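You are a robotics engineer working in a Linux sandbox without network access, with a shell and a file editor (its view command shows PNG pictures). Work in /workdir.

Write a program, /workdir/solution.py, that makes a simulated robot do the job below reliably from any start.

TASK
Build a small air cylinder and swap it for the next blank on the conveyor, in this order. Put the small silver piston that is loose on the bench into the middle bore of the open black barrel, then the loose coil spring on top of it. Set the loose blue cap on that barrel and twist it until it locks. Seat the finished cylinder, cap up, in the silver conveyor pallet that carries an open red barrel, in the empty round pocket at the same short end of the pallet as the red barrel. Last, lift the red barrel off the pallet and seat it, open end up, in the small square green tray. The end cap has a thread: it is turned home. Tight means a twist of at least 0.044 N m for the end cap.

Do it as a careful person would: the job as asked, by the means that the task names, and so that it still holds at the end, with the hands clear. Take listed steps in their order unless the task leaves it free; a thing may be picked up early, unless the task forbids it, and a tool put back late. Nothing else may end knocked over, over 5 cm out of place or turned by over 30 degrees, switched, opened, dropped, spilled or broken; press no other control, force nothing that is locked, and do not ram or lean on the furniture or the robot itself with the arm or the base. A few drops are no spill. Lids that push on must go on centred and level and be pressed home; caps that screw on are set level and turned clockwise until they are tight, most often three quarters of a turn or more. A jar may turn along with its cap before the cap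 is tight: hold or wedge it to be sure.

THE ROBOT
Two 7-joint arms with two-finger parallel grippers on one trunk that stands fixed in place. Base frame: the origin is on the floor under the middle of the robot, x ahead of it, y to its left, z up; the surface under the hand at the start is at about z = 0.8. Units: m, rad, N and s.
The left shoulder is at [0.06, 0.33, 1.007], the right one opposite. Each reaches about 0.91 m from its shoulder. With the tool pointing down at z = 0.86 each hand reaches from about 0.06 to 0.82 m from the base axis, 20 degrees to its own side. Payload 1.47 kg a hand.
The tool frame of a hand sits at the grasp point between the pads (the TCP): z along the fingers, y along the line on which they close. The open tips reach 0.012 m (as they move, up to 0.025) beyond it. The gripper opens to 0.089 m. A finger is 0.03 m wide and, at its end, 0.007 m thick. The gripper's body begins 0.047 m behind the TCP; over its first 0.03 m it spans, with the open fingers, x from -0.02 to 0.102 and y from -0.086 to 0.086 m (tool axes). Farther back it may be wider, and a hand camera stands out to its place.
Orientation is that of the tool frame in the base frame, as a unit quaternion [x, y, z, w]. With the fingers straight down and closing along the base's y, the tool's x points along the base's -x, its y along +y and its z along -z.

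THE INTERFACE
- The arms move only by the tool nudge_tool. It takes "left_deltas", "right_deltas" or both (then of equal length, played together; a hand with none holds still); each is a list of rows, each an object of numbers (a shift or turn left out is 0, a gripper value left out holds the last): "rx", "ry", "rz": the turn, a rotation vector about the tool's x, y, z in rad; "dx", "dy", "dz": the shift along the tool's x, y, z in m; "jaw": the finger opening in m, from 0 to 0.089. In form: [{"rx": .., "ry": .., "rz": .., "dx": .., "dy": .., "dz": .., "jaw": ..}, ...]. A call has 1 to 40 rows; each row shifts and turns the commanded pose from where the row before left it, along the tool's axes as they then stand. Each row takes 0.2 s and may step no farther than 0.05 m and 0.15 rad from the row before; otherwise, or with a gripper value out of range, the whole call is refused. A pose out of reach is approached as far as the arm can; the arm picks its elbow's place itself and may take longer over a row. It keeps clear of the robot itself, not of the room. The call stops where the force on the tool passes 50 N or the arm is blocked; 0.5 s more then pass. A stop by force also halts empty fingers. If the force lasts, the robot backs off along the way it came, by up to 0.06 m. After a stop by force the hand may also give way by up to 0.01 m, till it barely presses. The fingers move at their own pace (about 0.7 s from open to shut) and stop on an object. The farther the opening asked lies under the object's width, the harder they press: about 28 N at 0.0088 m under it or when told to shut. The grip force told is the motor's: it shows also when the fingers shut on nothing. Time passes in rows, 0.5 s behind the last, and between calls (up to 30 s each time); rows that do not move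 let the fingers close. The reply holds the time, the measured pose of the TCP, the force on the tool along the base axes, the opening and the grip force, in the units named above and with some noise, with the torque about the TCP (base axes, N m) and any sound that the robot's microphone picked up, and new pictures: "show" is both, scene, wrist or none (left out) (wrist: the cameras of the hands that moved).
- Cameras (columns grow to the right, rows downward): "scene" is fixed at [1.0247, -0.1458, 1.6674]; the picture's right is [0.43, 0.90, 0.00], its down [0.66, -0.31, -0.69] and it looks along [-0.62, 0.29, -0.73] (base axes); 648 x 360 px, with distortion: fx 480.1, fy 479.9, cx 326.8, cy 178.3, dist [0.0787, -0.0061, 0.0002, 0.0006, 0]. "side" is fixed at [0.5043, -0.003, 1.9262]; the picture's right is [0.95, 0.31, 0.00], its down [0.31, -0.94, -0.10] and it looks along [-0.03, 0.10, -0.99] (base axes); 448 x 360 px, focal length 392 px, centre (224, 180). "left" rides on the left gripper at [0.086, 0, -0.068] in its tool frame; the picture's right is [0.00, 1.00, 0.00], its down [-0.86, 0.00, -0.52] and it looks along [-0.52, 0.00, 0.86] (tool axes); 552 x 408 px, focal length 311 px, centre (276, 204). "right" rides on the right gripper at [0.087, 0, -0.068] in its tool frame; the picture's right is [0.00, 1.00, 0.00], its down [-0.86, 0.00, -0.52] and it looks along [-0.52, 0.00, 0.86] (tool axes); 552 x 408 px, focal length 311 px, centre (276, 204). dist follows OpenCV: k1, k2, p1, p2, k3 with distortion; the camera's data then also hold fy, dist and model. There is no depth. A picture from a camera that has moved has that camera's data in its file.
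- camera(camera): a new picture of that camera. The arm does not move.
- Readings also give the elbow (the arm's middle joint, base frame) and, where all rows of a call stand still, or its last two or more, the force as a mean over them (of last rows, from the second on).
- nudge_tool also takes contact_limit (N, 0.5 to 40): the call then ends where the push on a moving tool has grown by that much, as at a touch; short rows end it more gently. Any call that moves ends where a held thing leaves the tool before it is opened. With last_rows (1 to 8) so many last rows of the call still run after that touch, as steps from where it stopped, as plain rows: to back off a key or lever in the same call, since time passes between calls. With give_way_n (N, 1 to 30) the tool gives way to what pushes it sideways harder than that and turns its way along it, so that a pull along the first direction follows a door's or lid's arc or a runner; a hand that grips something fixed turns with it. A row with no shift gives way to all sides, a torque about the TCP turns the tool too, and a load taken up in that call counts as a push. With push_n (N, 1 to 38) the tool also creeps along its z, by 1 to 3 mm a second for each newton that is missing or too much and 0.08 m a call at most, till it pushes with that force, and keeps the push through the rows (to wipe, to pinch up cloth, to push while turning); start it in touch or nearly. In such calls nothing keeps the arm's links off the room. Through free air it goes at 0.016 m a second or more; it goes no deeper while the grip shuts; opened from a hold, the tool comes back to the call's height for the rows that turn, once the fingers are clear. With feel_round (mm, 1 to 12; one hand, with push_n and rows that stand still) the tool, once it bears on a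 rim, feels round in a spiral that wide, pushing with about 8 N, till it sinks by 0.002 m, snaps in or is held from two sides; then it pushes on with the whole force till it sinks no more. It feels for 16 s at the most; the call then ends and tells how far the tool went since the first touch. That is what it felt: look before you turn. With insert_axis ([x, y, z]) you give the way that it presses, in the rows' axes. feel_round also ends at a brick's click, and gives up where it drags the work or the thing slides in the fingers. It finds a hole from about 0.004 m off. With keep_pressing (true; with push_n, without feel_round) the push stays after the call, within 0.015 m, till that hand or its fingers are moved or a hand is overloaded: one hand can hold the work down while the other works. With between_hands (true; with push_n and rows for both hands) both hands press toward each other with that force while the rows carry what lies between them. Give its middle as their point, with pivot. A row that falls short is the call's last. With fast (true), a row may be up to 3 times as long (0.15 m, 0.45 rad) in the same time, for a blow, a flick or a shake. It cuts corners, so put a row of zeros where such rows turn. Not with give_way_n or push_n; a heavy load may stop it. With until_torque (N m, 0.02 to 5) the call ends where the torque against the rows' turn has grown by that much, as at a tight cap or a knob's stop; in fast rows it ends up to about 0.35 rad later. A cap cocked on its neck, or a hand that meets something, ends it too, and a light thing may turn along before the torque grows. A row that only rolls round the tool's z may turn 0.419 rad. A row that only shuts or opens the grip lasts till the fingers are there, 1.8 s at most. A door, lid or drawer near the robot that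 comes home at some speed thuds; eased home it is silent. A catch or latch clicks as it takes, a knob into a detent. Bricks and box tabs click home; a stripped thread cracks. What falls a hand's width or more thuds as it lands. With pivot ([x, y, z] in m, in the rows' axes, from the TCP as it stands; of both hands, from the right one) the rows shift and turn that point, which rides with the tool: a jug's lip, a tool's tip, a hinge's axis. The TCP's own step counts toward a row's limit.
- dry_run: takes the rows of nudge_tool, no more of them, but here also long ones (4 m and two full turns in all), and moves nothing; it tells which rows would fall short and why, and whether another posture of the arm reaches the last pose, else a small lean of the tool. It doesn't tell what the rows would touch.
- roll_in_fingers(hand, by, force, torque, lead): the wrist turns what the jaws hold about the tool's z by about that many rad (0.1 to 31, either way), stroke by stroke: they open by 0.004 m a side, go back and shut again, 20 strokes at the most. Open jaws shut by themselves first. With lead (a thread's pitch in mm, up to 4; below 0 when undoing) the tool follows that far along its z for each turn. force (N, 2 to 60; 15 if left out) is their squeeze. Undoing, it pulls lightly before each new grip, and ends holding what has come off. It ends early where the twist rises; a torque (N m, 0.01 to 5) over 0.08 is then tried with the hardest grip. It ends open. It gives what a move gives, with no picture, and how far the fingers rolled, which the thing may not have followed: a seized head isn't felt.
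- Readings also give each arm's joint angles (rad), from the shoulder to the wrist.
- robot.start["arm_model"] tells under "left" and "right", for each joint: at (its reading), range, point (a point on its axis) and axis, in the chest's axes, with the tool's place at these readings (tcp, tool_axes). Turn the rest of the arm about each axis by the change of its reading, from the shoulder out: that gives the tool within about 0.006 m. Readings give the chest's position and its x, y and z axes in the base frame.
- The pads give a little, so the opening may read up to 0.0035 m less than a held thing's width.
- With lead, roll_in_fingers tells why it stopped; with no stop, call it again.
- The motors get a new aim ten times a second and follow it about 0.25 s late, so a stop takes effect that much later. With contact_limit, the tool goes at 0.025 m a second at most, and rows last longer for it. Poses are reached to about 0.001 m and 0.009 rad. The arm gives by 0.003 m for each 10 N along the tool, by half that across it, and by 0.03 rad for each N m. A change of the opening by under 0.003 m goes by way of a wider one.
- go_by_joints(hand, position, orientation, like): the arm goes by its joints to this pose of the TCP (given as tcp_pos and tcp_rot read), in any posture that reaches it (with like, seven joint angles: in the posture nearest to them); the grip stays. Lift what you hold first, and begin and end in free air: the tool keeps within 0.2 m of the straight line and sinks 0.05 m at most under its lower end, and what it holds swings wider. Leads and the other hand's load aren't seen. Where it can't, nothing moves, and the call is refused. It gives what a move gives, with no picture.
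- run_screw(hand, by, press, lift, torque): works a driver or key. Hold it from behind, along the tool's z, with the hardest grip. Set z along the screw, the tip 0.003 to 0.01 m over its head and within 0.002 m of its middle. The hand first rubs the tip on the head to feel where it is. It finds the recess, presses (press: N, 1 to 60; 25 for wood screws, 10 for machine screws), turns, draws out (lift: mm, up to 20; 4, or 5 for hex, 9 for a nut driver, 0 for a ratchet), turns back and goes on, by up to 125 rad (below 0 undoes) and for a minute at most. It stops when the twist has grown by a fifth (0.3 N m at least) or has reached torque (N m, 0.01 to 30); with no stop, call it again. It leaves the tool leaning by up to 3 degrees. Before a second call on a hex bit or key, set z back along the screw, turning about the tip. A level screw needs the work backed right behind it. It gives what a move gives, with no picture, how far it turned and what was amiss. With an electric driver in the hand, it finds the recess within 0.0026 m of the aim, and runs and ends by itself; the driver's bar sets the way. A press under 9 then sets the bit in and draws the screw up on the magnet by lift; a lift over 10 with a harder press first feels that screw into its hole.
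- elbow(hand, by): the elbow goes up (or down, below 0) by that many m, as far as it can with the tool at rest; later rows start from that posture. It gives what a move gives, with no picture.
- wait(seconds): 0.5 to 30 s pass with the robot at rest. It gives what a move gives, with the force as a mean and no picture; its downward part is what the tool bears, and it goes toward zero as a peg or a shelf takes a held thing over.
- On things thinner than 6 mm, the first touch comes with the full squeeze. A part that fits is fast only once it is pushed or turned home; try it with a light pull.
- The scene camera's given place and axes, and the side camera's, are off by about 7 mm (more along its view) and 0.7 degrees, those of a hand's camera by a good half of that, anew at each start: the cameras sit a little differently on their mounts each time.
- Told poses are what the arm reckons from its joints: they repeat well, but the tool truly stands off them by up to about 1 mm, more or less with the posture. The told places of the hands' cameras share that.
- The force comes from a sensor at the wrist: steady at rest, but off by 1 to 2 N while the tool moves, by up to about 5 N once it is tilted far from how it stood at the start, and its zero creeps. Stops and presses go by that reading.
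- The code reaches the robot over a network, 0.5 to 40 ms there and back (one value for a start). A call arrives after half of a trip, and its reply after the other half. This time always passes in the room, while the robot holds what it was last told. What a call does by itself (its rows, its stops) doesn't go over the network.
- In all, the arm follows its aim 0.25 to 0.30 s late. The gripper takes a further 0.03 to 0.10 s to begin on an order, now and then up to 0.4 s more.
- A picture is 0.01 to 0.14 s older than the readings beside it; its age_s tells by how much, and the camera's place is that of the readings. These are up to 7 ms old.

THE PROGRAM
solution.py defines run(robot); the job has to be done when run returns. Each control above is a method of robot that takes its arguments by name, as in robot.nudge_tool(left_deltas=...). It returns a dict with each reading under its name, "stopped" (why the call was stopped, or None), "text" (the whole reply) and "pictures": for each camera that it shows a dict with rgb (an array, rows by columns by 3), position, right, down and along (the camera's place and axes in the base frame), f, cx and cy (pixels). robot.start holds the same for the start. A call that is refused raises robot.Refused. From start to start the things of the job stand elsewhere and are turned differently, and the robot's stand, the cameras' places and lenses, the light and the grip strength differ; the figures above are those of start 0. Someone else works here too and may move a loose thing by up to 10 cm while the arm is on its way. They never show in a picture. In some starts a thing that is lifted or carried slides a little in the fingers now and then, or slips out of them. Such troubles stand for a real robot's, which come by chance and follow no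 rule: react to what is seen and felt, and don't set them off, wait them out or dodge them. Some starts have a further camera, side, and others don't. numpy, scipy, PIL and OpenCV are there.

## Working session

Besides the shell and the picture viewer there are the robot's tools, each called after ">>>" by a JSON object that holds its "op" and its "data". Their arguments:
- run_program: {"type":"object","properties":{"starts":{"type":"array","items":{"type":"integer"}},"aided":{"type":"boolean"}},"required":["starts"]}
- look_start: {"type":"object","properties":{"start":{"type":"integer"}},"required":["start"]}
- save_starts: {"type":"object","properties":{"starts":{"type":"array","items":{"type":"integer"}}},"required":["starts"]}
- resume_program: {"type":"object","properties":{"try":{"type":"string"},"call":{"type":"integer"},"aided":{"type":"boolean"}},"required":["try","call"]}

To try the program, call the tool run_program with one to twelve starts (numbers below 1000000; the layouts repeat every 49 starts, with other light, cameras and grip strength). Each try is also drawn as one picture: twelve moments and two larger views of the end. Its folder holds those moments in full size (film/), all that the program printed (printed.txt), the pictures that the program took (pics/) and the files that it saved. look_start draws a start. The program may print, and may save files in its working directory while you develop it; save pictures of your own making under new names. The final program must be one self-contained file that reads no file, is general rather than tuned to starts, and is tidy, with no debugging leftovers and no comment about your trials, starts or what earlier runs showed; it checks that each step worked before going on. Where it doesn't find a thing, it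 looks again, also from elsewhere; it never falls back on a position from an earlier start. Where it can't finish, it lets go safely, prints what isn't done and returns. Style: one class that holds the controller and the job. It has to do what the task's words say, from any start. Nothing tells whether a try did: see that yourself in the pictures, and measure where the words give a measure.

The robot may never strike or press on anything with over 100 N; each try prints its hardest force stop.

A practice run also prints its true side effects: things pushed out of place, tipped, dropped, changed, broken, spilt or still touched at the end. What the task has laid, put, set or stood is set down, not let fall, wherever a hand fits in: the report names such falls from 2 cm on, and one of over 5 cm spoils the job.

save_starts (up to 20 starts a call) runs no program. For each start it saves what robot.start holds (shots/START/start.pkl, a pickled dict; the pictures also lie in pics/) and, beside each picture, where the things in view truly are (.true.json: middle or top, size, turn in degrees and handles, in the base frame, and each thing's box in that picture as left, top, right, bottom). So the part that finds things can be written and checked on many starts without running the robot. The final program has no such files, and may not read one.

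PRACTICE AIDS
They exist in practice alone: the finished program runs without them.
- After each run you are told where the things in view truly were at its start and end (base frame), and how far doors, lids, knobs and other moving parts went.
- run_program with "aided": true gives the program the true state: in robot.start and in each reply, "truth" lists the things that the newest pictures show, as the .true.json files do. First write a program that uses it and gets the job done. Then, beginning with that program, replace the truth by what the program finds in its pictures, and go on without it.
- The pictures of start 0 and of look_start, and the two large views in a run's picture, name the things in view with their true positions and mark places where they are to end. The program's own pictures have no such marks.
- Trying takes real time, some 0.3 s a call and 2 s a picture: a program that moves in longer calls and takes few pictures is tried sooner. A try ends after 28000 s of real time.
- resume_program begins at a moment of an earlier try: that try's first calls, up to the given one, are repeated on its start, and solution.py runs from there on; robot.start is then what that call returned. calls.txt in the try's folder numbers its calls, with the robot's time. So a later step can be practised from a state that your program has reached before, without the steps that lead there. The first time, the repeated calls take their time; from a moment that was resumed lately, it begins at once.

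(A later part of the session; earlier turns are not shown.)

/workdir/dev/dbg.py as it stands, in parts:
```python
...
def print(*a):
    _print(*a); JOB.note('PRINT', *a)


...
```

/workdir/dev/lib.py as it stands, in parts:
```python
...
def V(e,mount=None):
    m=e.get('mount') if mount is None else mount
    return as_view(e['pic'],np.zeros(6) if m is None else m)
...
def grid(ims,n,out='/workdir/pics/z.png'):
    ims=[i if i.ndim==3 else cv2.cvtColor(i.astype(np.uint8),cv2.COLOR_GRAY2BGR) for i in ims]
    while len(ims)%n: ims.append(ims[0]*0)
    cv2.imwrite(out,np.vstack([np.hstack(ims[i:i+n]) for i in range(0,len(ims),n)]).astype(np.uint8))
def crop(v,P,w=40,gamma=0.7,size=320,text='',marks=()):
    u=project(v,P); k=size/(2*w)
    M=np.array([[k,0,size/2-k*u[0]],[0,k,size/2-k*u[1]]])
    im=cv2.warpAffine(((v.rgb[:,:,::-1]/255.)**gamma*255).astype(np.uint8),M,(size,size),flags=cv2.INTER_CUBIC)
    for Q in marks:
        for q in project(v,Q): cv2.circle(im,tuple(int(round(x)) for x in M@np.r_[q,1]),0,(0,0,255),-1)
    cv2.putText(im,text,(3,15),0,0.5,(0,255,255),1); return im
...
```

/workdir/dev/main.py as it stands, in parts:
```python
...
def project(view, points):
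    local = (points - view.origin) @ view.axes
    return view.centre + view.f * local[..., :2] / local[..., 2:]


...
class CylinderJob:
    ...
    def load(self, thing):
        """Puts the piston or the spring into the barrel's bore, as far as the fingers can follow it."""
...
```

```bash
cd /workdir; sed -n 330,640p dev/main.py
```

```text
    """The usual brightness along a level ring, which may be a little wider or narrower than told."""
    angle = np.linspace(0, 2 * np.pi, 40, endpoint=False)
    ring = np.column_stack([np.cos(angle), np.sin(angle), 0 * angle])
    points = place + height * UP + ring * (radius + np.array([-0.0008, 0, 0.0008]))[:, None, None]
    return float(np.median(sample(view.shade, project(view, points)).max(0)))


class CylinderJob:
    """Drives the two arms through the job, looking before and after each step."""

    def __init__(self, robot):
        self.robot = robot
        self.reading = dict(robot.start)
        self.hand, self.tilt, self.strained = None, 0.0, False
        self.goal = {hand: self.pose(hand) for hand in SIDE}
        self.held, self.depot, self.offered = None, None, None
        self.mount, self.view, self.overviews = {}, None, []
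        self.places, self.last_seen, self.strikes = {}, {}, []
        self.attempt = 0
        for hand in SIDE:
            self.keep(as_view(robot.start['pictures'][hand], np.zeros(6)), 150)

    # Moving

    def pose(self, hand=None):
        hand = hand or self.hand
        return (np.array(self.reading[hand + '_tcp_pos'], float),
                Rotation.from_quat(self.reading[hand + '_tcp_rot']).as_matrix())

    def bearing(self, place):
        x, y, _ = place - shoulder(self.hand)
        return np.arctan2(y, x)

    def facing(self, place, swing, tilt=0.0):
        """Fingers-down tool axes with the camera `swing` degrees round from the shoulder's side of a place."""
        heading = self.bearing(place) + SIDE[self.hand] * np.radians(swing)
        return turn(heading * UP) @ turn([0, tilt, 0]) @ np.diag([-1.0, 1.0, -1.0])

    def stance(self, place, swing=0):
        """The tool axes for work at a place; a tilted tool points away from the shoulder."""
        return self.facing(place, (180 if self.tilt else 70) + swing, self.tilt)

    def heading(self, place, axes, wrist=0.0):
        """The heading of tool axes, unwrapped to lie near the one that this angle of the last joint gives."""
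        near = self.bearing(place) + np.pi + SIDE[self.hand] * wrist
        return near + (np.arctan2(-axes[0, 1], axes[1, 1]) - near + np.pi) % (2 * np.pi) - np.pi

    def in_reach(self, place, axes):
        """The nearest place at the same height where the arm can hold these axes."""
        out = (place - shoulder(self.hand)) * LEVEL
        distance = np.linalg.norm(out)
        return place + out * (np.clip(distance, 0.2, arm_reach(place[2], np.arcsin(axes[2, 0]))) / distance - 1)

    def nudge(self, rows, **options):
        """Plays rows; tells whether they were stopped early."""
        reply = self.robot.nudge_tool(**{self.hand + '_deltas': rows}, **options)
        self.reading.update(reply)
        self.strained = 'out of reach' in reply['text']
        if reply['stopped'] or self.strained or 'push_n' in options:
            self.goal[self.hand] = self.pose()
        if self.held and self.reading[self.hand + '_opening'] < self.held.thing.width - 0.004:
            name, self.held = self.held.thing.name, None
            self.last_seen[name] = self.pose()[0]
            raise RuntimeError(f'the {name} slipped out of the fingers')
        if self.strained:
            raise RuntimeError('a pose is out of reach')
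        return bool(reply['stopped'])

    def move(self, place, axes=None, jaw=None, step=0.045, rest=0, **options):
        """Moves the TCP along a straight line; tells whether it was stopped on the way."""
        start, first = self.goal[self.hand]
        wrist = self.reading[self.hand + '_joint angles'][6]
        swing = 0.0 if axes is None else self.heading(place, axes) - self.heading(start, first, wrist)
        axes = first if axes is None else axes
        lean = Rotation.from_matrix(first.T @ turn(-swing * UP) @ axes).as_rotvec()
        count = int(max(np.linalg.norm(place - start) / step, (abs(swing) + np.linalg.norm(lean)) / 0.14)) + 1
        path = [turn(swing * s * UP) @ first @ turn(lean * s) for s in np.linspace(0, 1, count + 1)]
        rows = []
        for before, after in zip(path, path[1:]):
            values = np.r_[before.T @ (place - start) / count, Rotation.from_matrix(before.T @ after).as_rotvec()]
            rows.append(dict(zip(('dx', 'dy', 'dz', 'rx', 'ry', 'rz'), values.tolist())))
        if jaw is not None:
            rows[0]['jaw'] = float(jaw)
        rows += [STILL] * rest
        self.goal[self.hand] = (np.array(place, float), axes)
        return any(self.nudge(rows[i:i + 40], **options) for i in range(0, len(rows), 40))

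    def sweep(self, place, axes=None, jaw=None, **options):
        """Moves through what should be free air."""
        if self.move(place, axes, jaw, **options):
            raise RuntimeError('the hand was stopped on its way')

    def go(self, place, axes=None, jaw=None):
        """Moves through free air and comes to rest; takes up any offset that a touch left in the commanded pose."""
        for _ in range(2):
            self.sweep(place, axes, jaw, rest=2)
            (at, now), axes = self.pose(), self.goal[self.hand][1]
            if np.linalg.norm(at - place) < 0.0014 and angle_between(now, axes) < 0.012:
                return
            self.goal[self.hand] = (at, now)

    def lift(self, distance):
        self.sweep(self.goal[self.hand][0] + distance * UP, step=0.012)

    def lower(self, distance, force, step=0.001):
        """Goes straight down till something is touched; tells whether it was."""
        return self.move(self.goal[self.hand][0] - distance * UP, step=step, contact_limit=force)

    def hang(self):
        """How far the fingertips, or what they hold, hang under the TCP."""
        return max(0.025, -(self.goal[self.hand][1] @ self.held.point)[2] if self.held else 0.0)

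    def travel(self, place, axes, jaw=None):
        """Goes to a pose over whatever lies between: the parts on the bench, or the conveyor."""
        start, first = self.goal[self.hand]
        clear = BENCH + self.hang() + (0.22 if max(start[2], place[2]) > BENCH + 0.18 else 0.048)
        if start[2] < clear - 0.002:
            self.sweep(self.in_reach(np.r_[start[:2], clear], first))
        if place[2] < clear - 0.002:
            self.sweep(self.in_reach(np.r_[place[:2], clear], axes), axes, jaw)
        self.go(place, axes, jaw)

    def set_jaw(self, jaw):
        self.nudge([{'jaw': float(jaw)}] + [STILL] * 3)

    def park(self):
        """Takes the hand up and out to its own side."""
        place = shoulder(self.hand) + [0.27, 0.23 * SIDE[self.hand], 0.2]
        self.travel(place, self.facing(place, 120), OPEN)

    def unwind(self):
        """Takes an arm that ran out of reach up and, by its joints, back to the posture that it started in."""
        (at, axes), first = self.pose(), self.robot.start
        with suppress(RuntimeError):
            self.sweep(self.in_reach(np.r_[at[:2], max(at[2], BENCH + 0.3)], axes))
        if self.pose()[0][2] > BENCH + 0.25:
            self.reading.update(self.robot.go_by_joints(
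                hand=self.hand, position=first[self.hand + '_tcp_pos'], orientation=first[self.hand + '_tcp_rot'],
                like=first[self.hand + '_joint angles']))
            self.goal[self.hand] = self.pose()

    def use(self, hand):
        """Makes this the working hand, with the other one parked."""
        if hand != self.hand:
            self.hand = 'left' if hand == 'right' else 'right'
            self.park()
            self.hand = hand

    def use_hand_for(self, mark, *others, tilts=(0.0,)):
        """Takes the hand that reaches all these things, with the least tilt of the tool that lets it, and
        calibrates its camera on the first of them."""
        places = [self.find(thing) for thing in (mark, *others)]
        for tilt in tilts:
            spare = {hand: min(arm_reach(p[2] + 0.1, tilt) - flat_distance(p, shoulder(hand)) for p in places)
                     for hand in SIDE}
            hand = self.hand if spare[self.hand] > 0.08 else max(SIDE, key=spare.get)
            if spare[hand] > 0.02:
                self.use(hand)
                self.tilt = tilt
                return self.calibrate(mark)
        for thing in (mark, *others):
            self.miss(thing)
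        raise RuntimeError('no hand reaches that far')

    # Looking

    def look(self):
        picture = self.robot.camera(camera=self.hand)['pictures'][self.hand]
        self.view = as_view(picture, self.mount.get(self.hand, np.zeros(6)))
        return self.view

    def look_at(self, place, axes, height, slant=None, aside=0.0):
        """Takes a picture with the TCP `height` over a place, or shifted so that the line of sight has this slant."""
        station = place + height * UP + aside * axes[:, 1]
        if slant is not None:
            ahead, camera = np.cross(axes[:, 1], UP), axes @ CAMERA
            slant = max(slant - np.arcsin(axes[2, 0]), -0.15)
            station -= ahead * (ahead @ camera + (height + camera[2]) * np.tan(slant))
        self.travel(self.in_reach(station, axes), axes, OPEN)
        return self.look()

    def keep(self, view, swing):
        view.swing, view.time = swing, self.reading['time_s']
        self.overviews.append(view)
        return view

    def overview(self, place, swing):
        """Takes and keeps a picture of a place's surroundings from a safe height, or from as near as the arm gets."""
        ease = {hand: abs(flat_distance(place, shoulder(hand)) - 0.44) for hand in SIDE}
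        if ease.get(self.hand, 1.0) > 0.2:
            self.use(min(SIDE, key=ease.get))
        try:
            self.look_at(place, self.facing(place, swing), min(0.27, BENCH + 0.38 - place[2]), slant=0.4)
        except RuntimeError:
            self.look()
            self.recover()
        return self.keep(self.view, swing)

    def is_open(self, lead):
        """Tells whether a lead is in the work space, is no other thing's place and hasn't proved empty."""
        taken = [place for name, place in self.places.items() if name not in (POCKET.name, TRAY.name)]
        empty = [time for place, time in self.strikes if flat_distance(lead.place, place) < 0.015]
        reach = 0.85 if lead.place[2] > BENCH else 0.68
        return (lead.place[0] > 0.2 and min(flat_distance(lead.place, shoulder(hand)) for hand in SIDE) < reach
                and all(flat_distance(lead.place, place) > 0.015 for place in taken)
                and len(empty) < 2 and all(time < lead.view.time for time in empty))

    def search(self, thing):
        """Finds a place on which two views from high up agree. A thing that went astray is first sought where
        it was last, any other in the pictures at hand; then comes a look all round."""
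        middle = self.last_seen.get(thing.name, self.places.get(BARREL.name, AHEAD))
        grid = sorted((np.array([x, y, BENCH + thing.levels[0]]) for x in (0.35, 0.55) for y in (-0.3, 0.0, 0.25, 0.5)),
                      key=lambda place: flat_distance(place, middle))
        lookouts, views = [(place, swing) for swing in (60, 150) for place in grid], []
        if thing.name in self.last_seen:
            lookouts[:0] = [(np.r_[middle[:2], BENCH], swing) for swing in (60, 150)]
        else:
            views = self.overviews[:2] + self.overviews[2:][-4:]
        leads = [lead for view in views for lead in spot(view, thing)]
        for lookout in lookouts:
            for _ in range(3):
                lead = max(filter(self.is_open, leads), default=None,
                           key=lambda item: item.score / (1 + (flat_distance(item.place, middle) / 0.3) ** 2))
                if not lead:
                    break
                fresh = spot(self.overview(lead.place, 210 - lead.view.swing), thing)
                for other in sorted(fresh, key=lambda item: -item.score):
                    if np.linalg.norm(other.place - lead.place) < (0.06 if lead.place[2] > BENCH else 0.018):
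                        return other.place
                self.strikes.append((lead.place, self.reading['time_s']))
                leads += fresh
            leads += spot(self.overview(*lookout), thing)
        self.strikes = []
        raise RuntimeError(f'the {thing.name} is nowhere to be seen')

    def search_pocket(self):
        """Finds the empty pocket next to the red barrel: those at the pallet's other end are twice as far off."""
        blank = self.locate(BLANK)
        for swing in (0, 30, 90 if not self.tilt else -30):
            view = self.look_at(blank, self.stance(blank, swing), 0.16, slant=0.44)
            for place, score in peaks(ring_scores(view, POCKET.rings, blank, 0.09, 0.0004), blank, 0.0004, 4):
                if score > 0.4 and 0.045 < flat_distance(place, blank) < 0.09:
                    return place
        raise RuntimeError('there is no empty pocket beside the red barrel')

    def find(self, thing):
        """Roughly where a thing's base is."""
        if thing.name not in self.places:
            self.places[thing.name] = self.search_pocket() if thing is POCKET else self.search(thing)
        return self.places[thing.name]

    def miss(self, thing):
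        """Gives up a thing's place; returns the trouble to raise."""
        self.last_seen[thing.name] = self.places.pop(thing.name)
        self.strikes.append((self.last_seen[thing.name], self.reading['time_s']))
        return RuntimeError(f'the {thing.name} is not where it was seen')

    def calibrate(self, thing):
        """Finds how this hand's camera sits on its mount, from views all round a thing on the bench."""
        if self.hand in self.mount:
            return
        place = self.find(thing)
        poses = [(50, 0.175, None, -0.04), (50, 0.09, None, 0.0), (110, 0.10, 0.25, 0.0),
                 (170, 0.09, None, 0.0), (170, 0.175, 0.25, 0.04)]
        views = [self.look_at(place, self.facing(place, swing), *pose) for swing, *pose in poses]
        mount, place, share = fit_mount(views, thing, place)
        if share < 0.72:
            raise self.miss(thing)
        self.mount[self.hand], self.places[thing.name] = mount, place

    def examine(self, thing, place):
        """Takes a close look at a place; tells which thing of this sort stands there, if any, and just where."""
        axes, height = self.stance(place), 0.1 if thing is TRAY else 0.08
        raised = bool(thing.colour and place[2] > BENCH + 0.002)
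        views = [self.look_at(place, self.stance(place, 80), height)] if thing in SILVER else []
        if raised or thing in SILVER:
            views.append(self.look_at(place, axes, height))
        views.append(self.look_at(place, axes, height, slant=0.25))
        fits = [(kind, *fit(views, kind, place, 0.012, raised)) for kind in lookalikes(thing)]
        kind, found, score = max(fits, key=lambda item: item[2] / item[0].usual)
        return (kind, found) if score > 0.52 * kind.usual else (None, None)

    def locate(self, thing):
        """Just where a thing's base is."""
        kind, found = self.examine(thing, self.find(thing))
        if not kind:
            raise self.miss(thing)
        del self.places[thing.name]
        self.places[kind.name] = found
        if kind is not thing:
            raise RuntimeError(f'that is the {kind.name}, not the {thing.name}')
        return found

    def roomiest(self, place, width, swings):
        """Of these swings, the first that keeps the fingers clear of whatever the last picture shows near a place."""
        costs = [clutter(self.view, place, width, self.stance(place, swing)) for swing in swings]
        return next(swing for swing, cost in zip(swings, costs) if cost < min(costs) + 0.03)

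    def way_is_free(self, start, end):
        """Looks whether the bench is bare between two things."""
        middle = (start + end) / 2
        swing = np.degrees(np.arctan2(*(end - start)[1::-1]) + np.pi / 2 - self.bearing(middle)) * SIDE[self.hand]
        view = self.look_at(middle, self.facing(middle, 50 + (swing - 50) % 180), 0.24, slant=0.3)
        return crowding(view, start, end) < 0.5

    # Handling

    def held_base(self):
        at, axes = self.pose()
        return at + axes @ self.held.point
```

```bash
cd /workdir; sed -n 640,920p dev/main.py; cat dev/dbg.py; cat dev/lib.py; cat dev/edit.py; cat dev/brief.py
```

```text
    def touch(self, place, axes, jaw=TIPS_TOGETHER, above=0.008):
        """Feels with the fingertips for a surface; tells how far it is above the place where it is expected."""
        top = place + tip_reach(jaw) * UP
        self.travel(top + above * UP, axes, jaw)
        return self.pose()[0][2] - top[2] if self.lower(above + 0.004, 2) else -np.inf

    def grip(self, thing, place, swing, depth):
        """Shuts the fingers on a thing, with their tips `depth` under its top."""
        axes, wide = self.stance(place, swing), thing.width + 0.01
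        goal = place + (thing.height - depth) * UP - axes @ [-0.012 * axes[2, 0], 0, tip_reach(thing.width)]
        self.travel(goal + (depth + 0.008) * UP, axes, wide)
        if self.move(goal, step=0.003, rest=1, contact_limit=3):
            raise RuntimeError(f'the fingers met something on the way to the {thing.name}')
        self.set_jaw(max(thing.width - 0.011, 0.001))
        if not -0.004 < self.reading[self.hand + '_opening'] - thing.width < 0.002:
            self.open_and_leave(wide)
            raise RuntimeError(f'the fingers missed the {thing.name}')
        at, now = self.pose()
        self.last_seen[thing.name] = place
        self.held = SimpleNamespace(thing=thing, swing=swing, point=now.T @ (place - at) * [1, 0, 1])
        self.places.pop(thing.name, None)

    def pick(self, thing):
        """Grips a thing and lifts it just clear."""
        place = self.locate(thing)
        swings = np.roll((0, -30, 30) if self.tilt else (0, 30, 60, 90, 120, 150), -self.attempt)
        self.grip(thing, place, self.roomiest(place, thing.width, swings), thing.depth)
        if place[2] < BENCH + 0.002:
            self.depot = place
        self.lift(thing.depth + 0.004)

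    def open_and_leave(self, jaw):
        self.set_jaw(jaw)
        self.lift(0.035)

    def release(self):
        thing, self.held = self.held.thing, None
        self.open_and_leave(thing.width + 0.008)

    def put_down(self):
        """Sets the held thing down on the spot of the bench that was cleared last."""
        axes = self.stance(self.depot, self.held.swing)
        self.travel(self.depot + 0.015 * UP - axes @ self.held.point, axes)
        self.lower(0.022, 3)
        self.places[self.held.thing.name] = np.r_[self.held_base()[:2], BENCH]
        self.release()

    def bring(self, thing, target):
        """Takes a thing to just over its target, skimming the bench where the way is free; returns that place."""
        place, start = self.find(target), self.find(thing)
        if flat_distance(start, place) > 0.04:
            place = self.locate(target)
        skim = target is BARREL and flat_distance(start, place) > 0.07 and self.way_is_free(start, place)
        self.pick(thing)
        self.offered, axes = thing, self.stance(place, self.held.swing)
        at, goal = self.goal[self.hand][0], place + (target.height + 0.01) * UP - axes @ self.held.point
        if skim:
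            beside = goal + (at - goal) * 0.065 / flat_distance(at, goal)
            self.sweep(np.r_[beside[:2], at[2]], axes, step=0.035)
            self.sweep(np.r_[beside[:2], goal[2]])
        (self.go if skim else self.travel)(goal, axes)
        if self.lower(0.007, 3, step=0.0025):
            self.lift(0.003)
        return place

    def centre(self, place, axes):
        """Brings the held thing's base over a place. The arm's places come in steps of about a millimetre, so
        the last of the miss is taken out by leaning the tool."""
        goal = place - axes @ self.held.point
        goal[2] = self.goal[self.hand][0][2]
        if flat_distance(self.held_base(), place) > 0.0015 or angle_between(self.goal[self.hand][1], axes) > 0.03:
            self.go(goal, axes)
        for _ in range(6):
            base, (goal, goal_axes) = self.held_base(), self.goal[self.hand]
            miss = (place - base) * LEVEL
            if np.linalg.norm(miss) < 0.00025:
                return
            leaned = turn(np.cross(miss, UP) / (goal - base)[2]) @ goal_axes
            if angle_between(leaned, axes) < 0.025:
                self.sweep(goal, leaned, rest=2)
            else:
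                self.sweep(goal + miss + (goal_axes - axes) @ self.held.point * LEVEL, axes, rest=2)

    def insert(self, rim, sink, trials, force):
        """Tries the held thing on the middle of a `rim` till it goes more than `sink` past it; tells whether it did.
        A trial is a further swing and a shift, as a complex number in the tool's x and y. A thing that has slid
        in the fingers bears sooner, so the highest bearing so far counts as the rim."""
        highest = rim[2]
        for swing, shift in trials:
            axes = self.stance(rim, self.held.swing + swing)
            self.centre(rim + shift.real * np.cross(UP, axes[:, 1]) + shift.imag * axes[:, 1], axes)
            if not self.lower(self.held_base()[2] - rim[2] + 2 * sink + 0.004, force):
                break
            height = self.held_base()[2]
            if height < highest - sink:
                return True
            highest = max(highest, height)
            self.lift(highest + 0.003 - height)
        return False

    # The job

    def in_bore(self, thing):
        """Feels that nothing stands on the barrel, and looks whether the thing shows bright in its black sleeve."""
        barrel = self.locate(BARREL)
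        rise = self.touch(barrel + BARREL.height * UP, self.stance(barrel), jaw=0.003, above=0.028)
        if rise > 0.004:
            self.places[thing.name] = barrel + (BARREL.height + rise - thing.height) * UP
            return False
        barrel = self.locate(BARREL)
        return glint(self.view, barrel, *thing.shows) - glint(self.view, barrel, 0.0105, 0.023) > 0.5

    def load(self, thing):
        """Puts the piston or the spring into the barrel's bore, as far as the fingers can follow it."""
        if self.offered is thing and thing.name not in self.places and self.in_bore(thing):
            return
        self.use_hand_for(BARREL, thing)
        barrel = self.bring(thing, BARREL)
        if not self.insert(barrel + 0.0245 * UP, 0.004, [(0, shift) for shift in 0.0007 * SHIFTS], 3.5):
            raise RuntimeError(f'the {thing.name} did not go into the bore')
        self.release()
        if not self.in_bore(thing):
            raise RuntimeError(f'the {thing.name} is not in the bore')

    def cap_is_on(self):
        """Looks whether the cap lies on the barrel; one that is far off its middle is noted to be picked anew."""
        barrel = self.find(BARREL)
        kind, place = self.examine(CYLINDER, barrel)
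        if kind and flat_distance(place, barrel) > 0.0045:
            self.places[CAP.name] = place + BARREL.height * UP
        return bool(kind) and CAP.name not in self.places

    def lay_cap(self, barrel):
        self.centre(barrel, self.stance(barrel, self.held.swing))
        if not self.lower(0.012, 2.5):
            raise self.miss(BARREL)
        self.release()

    def square_cap(self):
        """Squeezes cap and barrel from two sides: being equally wide, both move to the fingers' middle."""
        for swing in (90, 0):
            self.grip(CYLINDER, self.find(BARREL), swing, 0.009)
            at, axes = self.pose()
            self.places[BARREL.name] += axes[:, 1] * LEVEL * ((at + 0.018 * axes[:, 2] - self.find(BARREL)) @ axes[:, 1])
            self.release()

    def cap_rise(self):
        """Feels how far the cap stands above where it is when tight."""
        barrel = self.find(BARREL)
        return self.touch(barrel + CYLINDER.height * UP, self.stance(barrel))

    def set_cap(self):
        """Lays the cap on the barrel and tries one heading after another, till its three lugs drop into the
        notches. For that it is held by its very rim, so that the fingers stay above the barrel."""
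        if self.offered is not CAP or not self.cap_is_on():
            self.use_hand_for(BARREL, CAP)
            self.lay_cap(self.bring(CAP, BARREL))
            if not self.cap_is_on():
                raise RuntimeError('the cap does not lie on the barrel')
        self.square_cap()
        rise = self.cap_rise()
        if rise > 0.0024:
            base = self.find(BARREL) + (CYLINDER.height - CAP.height + rise) * UP
            self.grip(CAP, base, 0, 0.0035)
            self.lift(0.003)
            if not self.insert(base, 0.0017, [(swing, 0) for swing in (24, 48, 72, 96, 108, 84, 60, 36, 12, 0)], 2.5):
                self.lay_cap(base)
                raise RuntimeError('the cap did not find the notches')
            self.release()
            rise = self.cap_rise()
        if abs(rise) > 0.0024:
            raise RuntimeError('the cap does not sit in the barrel')
        self.places[CYLINDER.name] = self.places.pop(BARREL.name)

    def twist(self, rows, push):
        """Presses on the cap and turns it clockwise; tells how far it went, if its resistance stopped it."""
        before = self.pose()[1]
        stopped = self.nudge([STILL] * 6 + [{'rz': 0.035}] * rows, push_n=push, until_torque=0.09)
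        return angle_between(before, self.pose()[1]) if stopped else np.inf

    def tighten(self):
        """Turns the cap home with the fingertips on its top, whose push also holds the barrel on the bench."""
        self.use_hand_for(CYLINDER)
        place = self.locate(CYLINDER)
        rise = self.touch(place + CYLINDER.height * UP, self.facing(place, 135 + 35 * SIDE[self.hand]))
        if rise < -0.003:
            raise self.miss(CYLINDER)
        push = min(20 + 6 * self.attempt, 35)
        first, second = self.twist(34, push), self.twist(12, push)
        rise = self.pose()[0][2] - tip_reach(TIPS_TOGETHER) - BENCH - CYLINDER.height
        self.places[CYLINDER.name] = np.r_[self.pose()[0][:2], BENCH]
        self.lift(0.03)
        if first == np.inf or second > 0.09 or rise > 0.0025 or (first < 0.2 and not self.attempt):
            raise RuntimeError('the cap is not tight yet')

    def seat(self, thing, target, floor):
        """Stands a thing on the floor of the pocket or the tray, and looks whether it stays there."""
        self.use_hand_for(CYLINDER if target is POCKET else TRAY, BLANK, tilts=(0.0, 0.54, 0.75))
        place = self.bring(thing, target)
        trials = [(0, shift) for shift in 0.0013 * SHIFTS]
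        if not self.insert(place + target.height * UP, (target.height - floor) / 2, trials, 4):
            raise RuntimeError(f'the {thing.name} did not go into the {target.name}')
        self.release()
        self.places[thing.name] = place + floor * UP
        off = self.locate(thing) - (self.locate(TRAY) if target is TRAY else place)
        if np.hypot(*off[:2]) > 0.004 or off[2] > floor + 0.0022:
            raise RuntimeError(f'the {thing.name} does not sit in the {target.name}')

    def recover(self):
        """Eases the hand off whatever it met, and sets down what it holds."""
        self.goal[self.hand] = self.pose()
        if self.strained:
            self.unwind()
        elif self.pose()[0][2] < BENCH + 0.22:
            self.move(self.pose()[0] + 0.01 * UP)
        if self.held:
            self.put_down()

    def complete(self, step):
        """Tries a step again and again till it has worked; tells whether it has."""
        for self.attempt in range(ATTEMPTS):
            try:
                if self.attempt and self.hand:
                    self.recover()
                step()
                return True
            except (RuntimeError, self.robot.Refused) as trouble:
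                print(f'Trouble: {trouble}.')
        return False

    def withdraw(self):
        """Sets down whatever is still held and takes the hand clear."""
        if self.held:
            self.put_down()
        if self.hand:
            self.park()

    def run(self):
        steps = {'putting the piston into the barrel': lambda: self.load(PISTON),
                 'putting the spring on the piston': lambda: self.load(SPRING),
                 'setting the cap on the barrel': self.set_cap,
                 'tightening the cap': self.tighten,
                 'seating the cylinder in the pallet': lambda: self.seat(CYLINDER, POCKET, 0.0),
                 'seating the red barrel in the tray': lambda: self.seat(BLANK, TRAY, 0.004)}
        left = list(steps)
        while left and self.complete(steps[left[0]]):
            left.pop(0)
        self.complete(self.withdraw)
        print('Not done: ' + '; '.join(left) + '.' if left else 'The job is done.')


def run(robot):
    CylinderJob(robot).run()


import pickle, sys
np.set_printoptions(precision=4, suppress=True, linewidth=200)
TRUE = {'piston': 'small piston', 'spring': 'coil spring', 'cap': 'end cap', 'black barrel': 'narrow-bore barrel',
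        'cylinder': 'narrow-bore barrel', 'red barrel': 'wide-bore barrel', 'tray': 'green sample tray', 'pocket': 'pallet 07 front left pocket'}
FITS = []
TRACE = (CYLINDER, BLANK)
_fit, _fit_mount, _print, _clutter = fit, fit_mount, print, clutter


def fit(views, thing, *a, **k):
    r = _fit(views, thing, *a, **k); FITS.append((thing.name, round(float(r[1]), 2))); return r


def fit_mount(*a):
    r = _fit_mount(*a); JOB.note('mount', (r[0] * 1000).round(1), r[1], r[2]); return r


def print(*a):
    _print(*a); JOB.note('PRINT', *a)


def mm(v):
    return (np.array(v) * 1000).round(1)


class Dbg(CylinderJob):
    def __init__(self, robot):
        self.out = open('say.txt', 'w'); self.log = []; self.truth = {}; self.calls = 0; self.aim = np.zeros(3)
        super().__init__(robot)
        self.learn(robot.start)

    def learn(self, r):
        for t in r.get('truth', []) or []:
            k = (t['name'], 'top' in t); old = self.truth.get(k); self.truth[k] = t
            if old and 'pallet' not in t['name'] and 'centre' in t and 'tilt' in t and (np.linalg.norm(np.array(t['centre']) - old['centre']) > 0.004 or abs(t['tilt'] - old['tilt']) > 3):
                self.note('      NOW', t['name'], t['centre'], 'tilt', t['tilt'], 'was', old['centre'])

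    def note(self, *a):
        _print('%6.1f' % self.reading['time_s'], *[np.round(x, 4) if isinstance(x, (float, np.ndarray)) else x for x in a], file=self.out, flush=True)

    def state(self, tag):
        r, h = self.reading, self.hand
        self.note(tag, 'call', self.calls, h, r[h + '_tcp_pos'], 'F', r[h + '_ft_force'], 'jaw', r[h + '_opening'], r[h + '_grasp_force'], (r['stopped'] or '')[:130])

    def nudge(self, rows, **o):
        self.calls += 1
        try:
            return super().nudge(rows, **o)
        finally:
            extra = [l for l in self.reading['text'].split('\n') if l and not l.startswith(('left', 'right', 'time', 'chest', 'stopped'))]
            st = self.reading['stopped']
            if (st and 'changed by as much' not in st and 'torque grew' not in st) or extra:
                self.state('STOP' if st else 'msg')
                if extra: self.note('   ', extra)

    def look(self):
        self.calls += 1
        r = self.robot.camera(camera=self.hand); self.learn(r)
        pic = r['pictures'][self.hand]
        f, names = sys._getframe(1), []
        while f and f.f_code.co_name != 'complete':
            if f.f_code.co_name not in names + ['look_at', '<listcomp>', '<genexpr>', '<lambda>', 'find']: names.append(f.f_code.co_name)
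            f = f.f_back
        tag = '<'.join(names[:3])
        self.log.append(dict(tag=tag, call=self.calls, hand=self.hand, pic={k: v for k, v in pic.items() if k != 'rgb'}, truth=dict(self.truth), mount=self.mount.get(self.hand), pose=self.pose(),
                             held=self.held and (self.held.thing.name, self.held.point.copy()), jaw=self.reading[self.hand + '_opening']))
        self.note('look', len(self.log) - 1, tag, 'call', self.calls)
        self.view = as_view(pic, self.mount.get(self.hand, np.zeros(6)))
        return self.view

    def off(self, thing, p):
        t = self.truth.get((TRUE[thing.name], False)) or self.truth.get((TRUE[thing.name], True))
        return ('off', mm((p - np.array(t.get('centre') or t['top']))[:2]), 'tilt', t.get('tilt')) if t else ()

    def search(self, thing):
        p = super().search(thing); self.note('   found', thing.name, p, *self.off(thing, p)); return p

    def overview(self, place, swing):
        self.note('   overview of', place, swing); return super().overview(place, swing)

    def examine(self, thing, place):
        FITS.clear(); kind, p = r = super().examine(thing, place)
        self.note('   located', thing.name, p, FITS[:4], *(self.off(kind, p) if kind else ())); return r

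    def way_is_free(self, a, b):
        r = super().way_is_free(a, b); self.log[-1]['ends'] = (a, b); self.note('   way', r, crowding(self.view, a, b)); return r

    def roomiest(self, place, width, swings):
        r = super().roomiest(place, width, swings)
        if r != swings[0]: self.note('   roomiest', r, [round(clutter(self.view, place, width, self.stance(place, s)), 2) for s in swings])
        return r

    def centre(self, place, axes):
        self.aim = place; n = self.calls; super().centre(place, axes); self.note('   centred in', self.calls - n, mm((self.held_base() - place)[:2]))

    def lower(self, distance, force, step=0.001):
        r = super().lower(distance, force, step)
        if self.held and (r or step == 0.001):
            extra = ()
            if 'truth' in self.robot.start and self.held.thing in TRACE:
                self.look(); t = self.truth.get((TRUE[self.held.thing.name], False))
                extra = ('true-believed', mm(np.array(t['centre']) - self.held_base() - (0.025 if self.held.thing is CYLINDER else self.held.thing.height) / 2 * UP), 'tilt', t['tilt'])
            self.note('   PECK', self.held.thing.name, r, 'z', mm(self.held_base()[2] - BENCH), 'drift', mm((self.held_base() - self.aim)[:2]), 'F', self.reading[self.hand + '_ft_force'], 'call', self.calls, *extra)
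        return r

    def touch(self, *a, **k):
        r = super().touch(*a, **k); self.note('   top', r * 1000); return r

    def twist(self, *a):
        r = super().twist(*a); self.note('   twist', np.degrees(r), self.pose()[0], self.reading[self.hand + '_moment']); return r

    def in_bore(self, thing):
        r = super().in_bore(thing); b = self.places[BARREL.name]
        self.note('   in bore', r, glint(self.view, b, *thing.shows) - glint(self.view, b, 0.0105, 0.023)); return r

    def pick(self, thing):
        super().pick(thing); self.state('PICKED ' + thing.name)

    def complete(self, step):
        self.note('STEP', 'call', self.calls, self.hand); return super().complete(step)

    def save(self):
        pickle.dump(self.log, open('log.pkl', 'wb'))


def run(robot):
    global JOB
    JOB = Dbg(robot)
    try:
        JOB.run()
    except Exception:
        import traceback; JOB.note(traceback.format_exc())
    finally:
        JOB.save()
import pickle,sys,glob,json,warnings,time
exec(open('/workdir/dev/main.py').read())
np.set_printoptions(precision=2,suppress=True,linewidth=200)
TRUE = {'piston': 'small piston', 'spring': 'coil spring', 'cap': 'end cap', 'black barrel': 'narrow-bore barrel',
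        'cylinder': 'narrow-bore barrel', 'red barrel': 'wide-bore barrel', 'tray': 'green sample tray', 'pocket': 'pallet 07 front left pocket'}
def V(e,mount=None):
    m=e.get('mount') if mount is None else mount
    return as_view(e['pic'],np.zeros(6) if m is None else m)
def load(run):
    d=sorted(glob.glob(f'/workdir/runs/*{run}'))[-1]; L=pickle.load(open(d+'/log.pkl','rb'))
    fs=[f for f in sorted(glob.glob(d+'/pics/*.png'),key=lambda f:int(f.split('/')[-1].split('_')[0])) if '/000_' not in f]
    for e,f in zip(L,fs[-len(L):]):
        if 'rgb' not in e['pic']: e['pic']['rgb']=cv2.imread(f)[:,:,::-1].copy()
    return L
def tru(e,name):
    t=e['truth'].get((TRUE.get(name,name),False)); return None if t is None else np.array(t['centre'])
def grid(ims,n,out='/workdir/pics/z.png'):
    ims=[i if i.ndim==3 else cv2.cvtColor(i.astype(np.uint8),cv2.COLOR_GRAY2BGR) for i in ims]
    while len(ims)%n: ims.append(ims[0]*0)
    cv2.imwrite(out,np.vstack([np.hstack(ims[i:i+n]) for i in range(0,len(ims),n)]).astype(np.uint8))
def crop(v,P,w=40,gamma=0.7,size=320,text='',marks=()):
    u=project(v,P); k=size/(2*w)
    M=np.array([[k,0,size/2-k*u[0]],[0,k,size/2-k*u[1]]])
    im=cv2.warpAffine(((v.rgb[:,:,::-1]/255.)**gamma*255).astype(np.uint8),M,(size,size),flags=cv2.INTER_CUBIC)
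    for Q in marks:
        for q in project(v,Q): cv2.circle(im,tuple(int(round(x)) for x in M@np.r_[q,1]),0,(0,0,255),-1)
    cv2.putText(im,text,(3,15),0,0.5,(0,255,255),1); return im
def circ(c,r,z,n=40):
    a=np.linspace(0,2*np.pi,n,endpoint=False); return c+np.c_[r*np.cos(a),r*np.sin(a),0*a+z]
def start_views(s):
    d=pickle.load(open(f'/workdir/shots/{s}/start.pkl','rb'))
    T={}
    for f in glob.glob(f'/workdir/shots/{s}/pics/*.true.json'):
        for t in json.load(open(f))['things']: T[t['name']]=t
    return [V({'pic':d['pictures'][c]}) for c in SIDE],{k:np.array(t.get('centre') or t['top']) for k,t in T.items()}
import sys
def edit(pairs, path='/workdir/dev/main.py'):
    s=open(path).read()
    for a,b in pairs:
        if isinstance(a,tuple):
            assert s.count(a[0])==1,(s.count(a[0]),a[0]); i=s.index(a[0]); j=s.index(a[1],i+1); s=s[:i]+b+s[j:]
        else:
            assert s.count(a)==1,(s.count(a),a); s=s.replace(a,b)
    open(path,'w').write(s)
"""one-paragraph digest of runs: python dev/brief.py 019"""
import sys,glob,re
for d in sorted(glob.glob(f'/workdir/runs/{sys.argv[1]}*'),key=lambda d:(d.split('/')[-1][:3],int(d.split('start')[-1]))):
    T=open(d+'/say.txt').read().split('\n'); out=[]; pecks={}; low=[]
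    for l in T:
        if 'PECK' in l: w=l.split('PECK ')[1].split(); pecks.setdefault(w[0],[]).append(re.search(r' z (\S+)',l).group(1))
        if 'PRINT' in l or 'STOP' in l or 'msg' in l or "['" in l or 'Error' in l: out.append(l.strip()[:230])
        if 'NOW' in l and int(l.split('tilt ')[1].split()[0])>3: out.append(l.strip())
        if ' way ' in l and 'PRINT' not in l: pecks.setdefault('way',[]).append(l.split()[-1][:4])
        if '  top ' in l: pecks.setdefault('top',[]).append(l.split()[-1][:4])
        if 'twist' in l: pecks.setdefault('twist',[]).append(l.split()[2][:4])
        if 'in bore' in l: pecks.setdefault('bore',[]).append(l.split()[-1][:4])
        if 'mount' in l: pecks.setdefault('mount',[]).append(l.split()[-1][:4])
        if 'located' in l and 'None' not in l.split('[(')[0]:
            n,s=max(re.findall(r"\('([a-z ]+)', ([\d.-]+)\)",l),key=lambda x:float(x[1]))
            if float(s)<(0.36 if n in('piston','spring') else 0.72): low.append(f'{n} {s}')
    print(d.split('/')[-1],sum(' look ' in l for l in T),'pics',' '.join(f"{k}:{','.join(v)}" for k,v in pecks.items()),'LOW',low)
    for l in out[:int(sys.argv[2]) if len(sys.argv)>2 else 8]:
        if 'job is done' not in l: print('     ',l)
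    if 'job is done' not in ''.join(T): print('      ***** FAILED')
```

```bash
cd /workdir; cut -c1-220 runs/026_start11/say.txt | head -120; ls runs/026_start11; cat shots/11/pics/000_scene.true.json | python -c "
import json,sys
for t in json.load(sys.stdin)['things']: print({k:v for k,v in t.items() if k!='box'})"
```

```text
   0.0 STEP call 0 None
   0.0    overview of [ 0.3444 -0.1494  0.8   ] 60
   7.0 look 0 overview<search<use_hand_for call 3
   7.0    found black barrel [ 0.3385 -0.1496  0.8   ] off [-4.5  3.4] tilt 0
   7.0    overview of [ 0.4238 -0.0293  0.8   ] 60
  10.7 look 1 overview<search<use_hand_for call 5
  10.7    found piston [ 0.4175 -0.029   0.8   ] off [-5.5  3. ] tilt 0
  15.1 look 2 calibrate<use_hand_for<load call 8
  16.7 look 3 calibrate<use_hand_for<load call 10
  20.1 look 4 calibrate<use_hand_for<load call 12
  22.7 look 5 calibrate<use_hand_for<load call 14
  24.3 look 6 calibrate<use_hand_for<load call 16
  24.3 mount [-2.8  5.1  1.  -0.7  4.5  2.8] [ 0.343  -0.1534  0.8   ] 0.9238
  28.3 look 7 examine<locate<bring call 18
  28.3    located black barrel [ 0.3429 -0.1536  0.8   ] [('black barrel', 0.98)] off [-0.1 -0.6] tilt 0
  32.2 look 8 way_is_free<bring<load call 22
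  32.2    way True 0.0983
  37.3 look 9 examine<locate<pick call 26
  40.3 look 10 examine<locate<pick call 28
  41.7 look 11 examine<locate<pick call 30
  41.7    located piston [ 0.4234 -0.0327  0.8   ] [('piston', 0.39), ('spring', 0.25)] off [ 0.4 -0.7] tilt 0
  48.9 PICKED piston call 35 right [0.4231, -0.0328, 0.8507] F [0.1, 0.2, 0.1] jaw 0.0081 22.1 
  53.3    centred in 0 [ 0.1 -0.1]
  56.1    PECK piston True z 18.1 drift [0.5 0.1] F [0.1, 0.0, 0.6] call 40
  60.2       NOW small piston [0.343, -0.153, 0.813] tilt 0 was [0.423, -0.032, 0.811]
  60.2 look 12 examine<locate<in_bore call 44
  60.2    located black barrel [ 0.3431 -0.153   0.8   ] [('black barrel', 0.99)] off [0.1 0. ] tilt 0
  68.4    top -0.0862
  70.5 look 13 examine<locate<in_bore call 49
  70.5    located black barrel [ 0.3432 -0.153   0.8   ] [('black barrel', 0.99)] off [ 0.2 -0. ] tilt 0
  70.5    in bore True 1.2767
  70.5 STEP call 49 right
  70.5    overview of [ 0.4238 -0.0293  0.8   ] 60
  76.2 look 14 overview<search<use_hand_for call 52
  76.2    overview of [ 0.419  -0.3474  0.8   ] 60
  79.2 look 15 overview<search<use_hand_for call 54
  79.2    found spring [ 0.4266 -0.3473  0.8   ] off [-0.4  0.7] tilt 0
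  82.9 look 16 examine<locate<bring call 57
  82.9    located black barrel [ 0.3433 -0.1531  0.8   ] [('black barrel', 0.99)] off [ 0.3 -0.1] tilt 0
  90.3 look 17 way_is_free<bring<load call 62
  90.3    way True 0.3138
  94.0 look 18 examine<locate<pick call 66
  98.2 look 19 examine<locate<pick call 69
  99.6 look 20 examine<locate<pick call 71
  99.6    located spring [ 0.427  -0.3493  0.8   ] [('piston', 0.28), ('spring', 0.43)] off [ 0.  -1.3] tilt 0
 106.5 PICKED spring call 76 right [0.4273, -0.3495, 0.8454] F [0.0, 0.4, -0.1] jaw 0.0151 21.7 
 108.2 PRINT Trouble: the spring slipped out of the fingers.
 108.9 STOP call 78 right [0.3686, -0.2129, 0.8452] F [0.1, 0.4, 0.0] jaw 0.0044 0.1 stopped in row 1 (right hand): the held thing left the tool; the commanded pose is now the measured one
 111.3       NOW coil spring [0.384, -0.251, 0.808] tilt 90 was [0.427, -0.348, 0.808]
 111.3 look 21 examine<locate<in_bore call 81
 111.3    located black barrel [ 0.3434 -0.153   0.8   ] [('black barrel', 0.98)] off [ 0.4 -0. ] tilt 0
 119.4    top -0.1862
 121.5 look 22 examine<locate<in_bore call 86
 121.5    located black barrel [ 0.3433 -0.153   0.8   ] [('black barrel', 0.99)] off [0.3 0. ] tilt 0
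 121.5    in bore False 0.0961
 121.5    overview of [ 0.3685 -0.2127  0.8   ] 60
 124.3 look 23 overview<search<use_hand_for call 89
 124.3    overview of [ 0.3852 -0.2471  0.8   ] 150
 128.5 look 24 overview<search<use_hand_for call 91
 128.5    found spring [ 0.3851 -0.2488  0.8   ] off [1.1 2.2] tilt 90
 133.9 look 25 examine<locate<bring call 94
 133.9    located black barrel [ 0.3433 -0.153   0.8   ] [('black barrel', 0.99)] off [ 0.3 -0. ] tilt 0
 140.2 look 26 way_is_free<bring<load call 98
 140.2    way True 0.0931
 143.9 look 27 examine<locate<pick call 102
 146.9 look 28 examine<locate<pick call 104
 148.3 look 29 examine<locate<pick call 106
 148.3    located spring None [('piston', 0.1), ('spring', 0.17)]
 148.3 PRINT Trouble: the spring is not where it was seen.
 150.8 look 30 examine<locate<in_bore call 109
 150.8    located black barrel [ 0.3433 -0.1529  0.8   ] [('black barrel', 0.99)] off [0.3 0.1] tilt 0
 158.9    top -0.1862
 161.0 look 31 examine<locate<in_bore call 114
 161.0    located black barrel [ 0.3432 -0.1532  0.8   ] [('black barrel', 0.99)] off [ 0.2 -0.2] tilt 0
 161.0    in bore False 0.1309
 161.0    overview of [ 0.3851 -0.2488  0.8   ] 60
 163.9 look 32 overview<search<use_hand_for call 117
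 163.9    overview of [ 0.3854 -0.2494  0.8   ] 150
 167.8 look 33 overview<search<use_hand_for call 119
 167.8    found spring [ 0.3859 -0.2504  0.8   ] off [1.9 0.6] tilt 90
 173.2 look 34 examine<locate<bring call 122
 173.2    located black barrel [ 0.3433 -0.1532  0.8   ] [('black barrel', 0.99)] off [ 0.3 -0.2] tilt 0
 179.4 look 35 way_is_free<bring<load call 126
 179.4    way True 0.0978
 183.2 look 36 examine<locate<pick call 130
 186.1 look 37 examine<locate<pick call 132
 187.5 look 38 examine<locate<pick call 134
 187.5    located spring None [('piston', 0.13), ('spring', 0.2)]
 187.5 PRINT Trouble: the spring is not where it was seen.
 190.1 look 39 examine<locate<in_bore call 137
 190.1    located black barrel [ 0.3434 -0.1533  0.8   ] [('black barrel', 0.98)] off [ 0.4 -0.3] tilt 0
 198.3    top -0.2862
 200.6 look 40 examine<locate<in_bore call 142
 200.6    located black barrel [ 0.3431 -0.1535  0.8   ] [('black barrel', 0.98)] off [ 0.1 -0.5] tilt 0
 200.6    in bore False 0.0154
 200.6    overview of [ 0.3859 -0.2504  0.8   ] 60
 203.4 look 41 overview<search<use_hand_for call 145
 203.4    overview of [ 0.5408 -0.3647  0.8   ] 150
 207.7 look 42 overview<search<use_hand_for call 147
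 207.7    overview of [ 0.5436 -0.4581  0.8   ] 60
 211.3 look 43 overview<search<use_hand_for call 149
 211.3    found spring [ 0.5392 -0.4583  0.8   ] off [ 155.2 -207.3] tilt 90
 216.2 look 44 examine<locate<bring call 152
 216.2    located black barrel [ 0.3432 -0.1534  0.8   ] [('black barrel', 0.99)] off [ 0.2 -0.4] tilt 0
 224.1 look 45 way_is_free<bring<load call 157
 224.1    way False 0.7744
 228.3 look 46 examine<locate<pick call 161
 231.3 look 47 examine<locate<pick call 163
 233.4 look 48 examine<locate<pick call 165
 233.4    located spring [ 0.5398 -0.4515  0.8   ] [('piston', 0.24), ('spring', 0.29)] off [ 197.8 -298.5] tilt 0
 233.4 PRINT Trouble: that is the piston, not the spring.
 237.2 look 49 examine<locate<in_bore call 168
 237.2    located black barrel [ 0.343  -0.1534  0.8   ] [('black barrel', 0.98)] off [ 0.  -0.4] tilt 0
 246.5    top -0.1862
 248.6 look 50 examine<locate<in_bore call 174
 248.6    located black barrel [ 0.3432 -0.1535  0.8   ] [('black barrel', 0.99)] off [ 0.2 -0.5] tilt 0
 248.6    in bore False 0.1105
 248.6    overview of [ 0.3859 -0.2504  0.8   ] 60
 251.4 look 51 overview<search<use_hand_for call 177
 251.4    overview of [ 0.5738 -0.5219  0.8   ] 150
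calls.txt
film
film.png
log.pkl
pics
printed.txt
say.txt
solution.py
{'name': 'small piston', 'centre': [0.423, -0.032, 0.811], 'size': [0.016, 0.016, 0.022], 'yaw': 38.0, 'tilt': 0, 'foot_top_z': [0.8, 0.822]}
{'name': 'barrel black', 'top': [0.343, -0.153, 0.802], 'size': [0.017, 0.017], 'yaw': -163.0}
{'name': 'coil spring', 'centre': [0.427, -0.348, 0.808], 'size': [0.015, 0.015, 0.016], 'yaw': -71.0, 'tilt': 0, 'foot_top_z': [0.8, 0.816]}
{'name': 'narrow-bore barrel', 'centre': [0.343, -0.153, 0.812], 'size': [0.04, 0.04, 0.025], 'yaw': -126.0, 'tilt': 0, 'foot_top_z': [0.8, 0.825]}
{'name': 'pallet 07 front left pocket', 'top': [0.711, 0.224, 0.965], 'size': [0.042, 0.042], 'yaw': -90.0}
{'name': 'wide-bore barrel', 'centre': [0.711, 0.158, 0.977], 'size': [0.04, 0.04, 0.025], 'yaw': -80.0, 'tilt': 0, 'foot_top_z': [0.965, 0.99]}
{'name': 'green sample tray', 'top': [0.535, -0.093, 0.804], 'size': [0.043, 0.043], 'yaw': -177.0}
{'name': 'end cap', 'centre': [0.465, -0.25, 0.804], 'size': [0.04, 0.04, 0.008], 'yaw': -90.0, 'tilt': 0, 'foot_top_z': [0.8, 0.808]}
{'name': 'green sample tray', 'centre': [0.535, -0.093, 0.805], 'size': [0.06, 0.06, 0.01], 'yaw': -177.0, 'tilt': 0, 'foot_top_z': [0.8, 0.81]}
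```

View /workdir/shots/11/pics/000_scene.png

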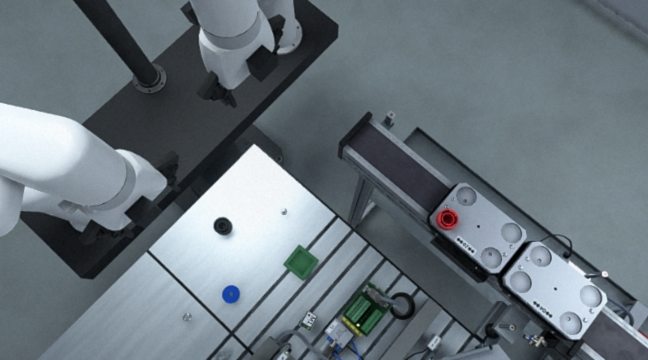

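```bash
cd /workdir/dev; cat > t.py <<'E'
from lib import *
ims=[]
L=load('026_start11')
for i in (23,24,27,28,29):
    e=L[i]; v=V(e); ims.append(crop(v,np.array([0.384,-0.251,0.808]),w=40,size=256,text=f'11:{i}'))
for i in (42,43,46,47,48):
    e=L[i]; v=V(e); ims.append(crop(v,np.array([0.5398,-0.4515,0.808]),w=120,size=256,text=f'11:{i}'))
grid(ims,5)
for run in ('021_start4','021_start8','021_start14','022_start4','022_start8','022_start14','022_start17','022_start11','021_start11','021_start15','021_start17'):
    L=load(run)
    for n in ('small piston','coil spring','end cap','narrow-bore barrel','wide-bore barrel'):
        idx=[]
        for i,e in enumerate(L):
            t=e['truth'].get((n,False))
            if t and t['tilt']>20:
                v=V(e); u=project(v,np.array(t['centre'])); d=np.linalg.norm(v.origin-t['centre'])
                if 20<u[0]<530 and 20<u[1]<390: idx.append((i,round(d,2)))
                tt=t
        if idx: print(run,n,tt['centre'],tt['tilt'],tt['yaw'],idx[:25])
E
python t.py
```

```text
021_start4 small piston [0.307, -0.174, 0.806] 103 174.0 [(18, np.float64(0.32)), (19, np.float64(0.35)), (20, np.float64(0.16)), (21, np.float64(0.15)), (22, np.float64(0.14)), (23, np.float64(0.35)), (25, np.float64(0.35)), (26, np.float64(0.16)), (27, np.float64(0.15)), (28, np.float64(0.13)), (29, np.float64(0.35)), (31, np.float64(0.36)), (34, np.float64(0.32)), (35, np.float64(0.6)), (36, np.float64(0.36)), (37, np.float64(0.35)), (38, np.float64(0.39)), (40, np.float64(0.33)), (45, np.float64(0.33)), (50, np.float64(0.33)), (55, np.float64(0.33)), (60, np.float64(0.33)), (66, np.float64(0.59)), (67, np.float64(0.33)), (68, np.float64(0.32))]
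021_start8 small piston [0.409, -0.258, 0.806] 103 120.0 [(27, np.float64(0.21)), (28, np.float64(0.43)), (29, np.float64(0.36)), (30, np.float64(0.36)), (31, np.float64(0.17)), (32, np.float64(0.17)), (33, np.float64(0.15)), (34, np.float64(0.36)), (35, np.float64(0.2)), (36, np.float64(0.34)), (37, np.float64(0.25)), (40, np.float64(0.34)), (41, np.float64(0.2)), (42, np.float64(0.37)), (43, np.float64(0.17)), (44, np.float64(0.17)), (45, np.float64(0.15)), (46, np.float64(0.36)), (47, np.float64(0.2)), (48, np.float64(0.42)), (51, np.float64(0.37)), (52, np.float64(0.5)), (53, np.float64(0.34)), (55, np.float64(0.35)), (58, np.float64(0.47))]
021_start14 small piston [0.375, -0.241, 0.806] 103 84.0 [(14, np.float64(0.19)), (16, np.float64(0.66)), (17, np.float64(0.41)), (18, np.float64(0.35)), (19, np.float64(0.36)), (20, np.float64(0.17)), (21, np.float64(0.16)), (22, np.float64(0.14)), (23, np.float64(0.36)), (24, np.float64(0.19)), (28, np.float64(0.35)), (29, np.float64(0.67)), (30, np.float64(0.39)), (31, np.float64(0.41)), (33, np.float64(0.19)), (34, np.float64(0.19)), (35, np.float64(0.19)), (36, np.float64(0.19)), (37, np.float64(0.19)), (38, np.float64(0.19))]
022_start4 small piston [0.365, -0.224, 0.806] 102 -145.0 [(38, np.float64(0.37))]
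022_start4 coil spring [0.466, -0.44, 0.808] 90 -95.0 [(32, np.float64(0.46)), (36, np.float64(0.32)), (38, np.float64(0.5))]
022_start8 coil spring [0.079, -0.096, 0.748] 180 -143.0 [(31, np.float64(0.35))]
021_start11 end cap [0.416, -0.26, 0.804] 180 -59.0 [(28, np.float64(0.35)), (29, np.float64(0.36)), (30, np.float64(0.15)), (31, np.float64(0.37)), (32, np.float64(0.36)), (33, np.float64(0.15)), (34, np.float64(0.36)), (35, np.float64(0.38)), (36, np.float64(0.35)), (37, np.float64(0.48)), (38, np.float64(0.46)), (43, np.float64(0.37)), (44, np.float64(0.42)), (45, np.float64(0.52)), (46, np.float64(0.53)), (47, np.float64(0.68)), (51, np.float64(0.36)), (52, np.float64(0.34)), (53, np.float64(0.15)), (54, np.float64(0.36)), (55, np.float64(0.36)), (56, np.float64(0.15)), (57, np.float64(0.36)), (58, np.float64(0.37)), (59, np.float64(0.35))]
```

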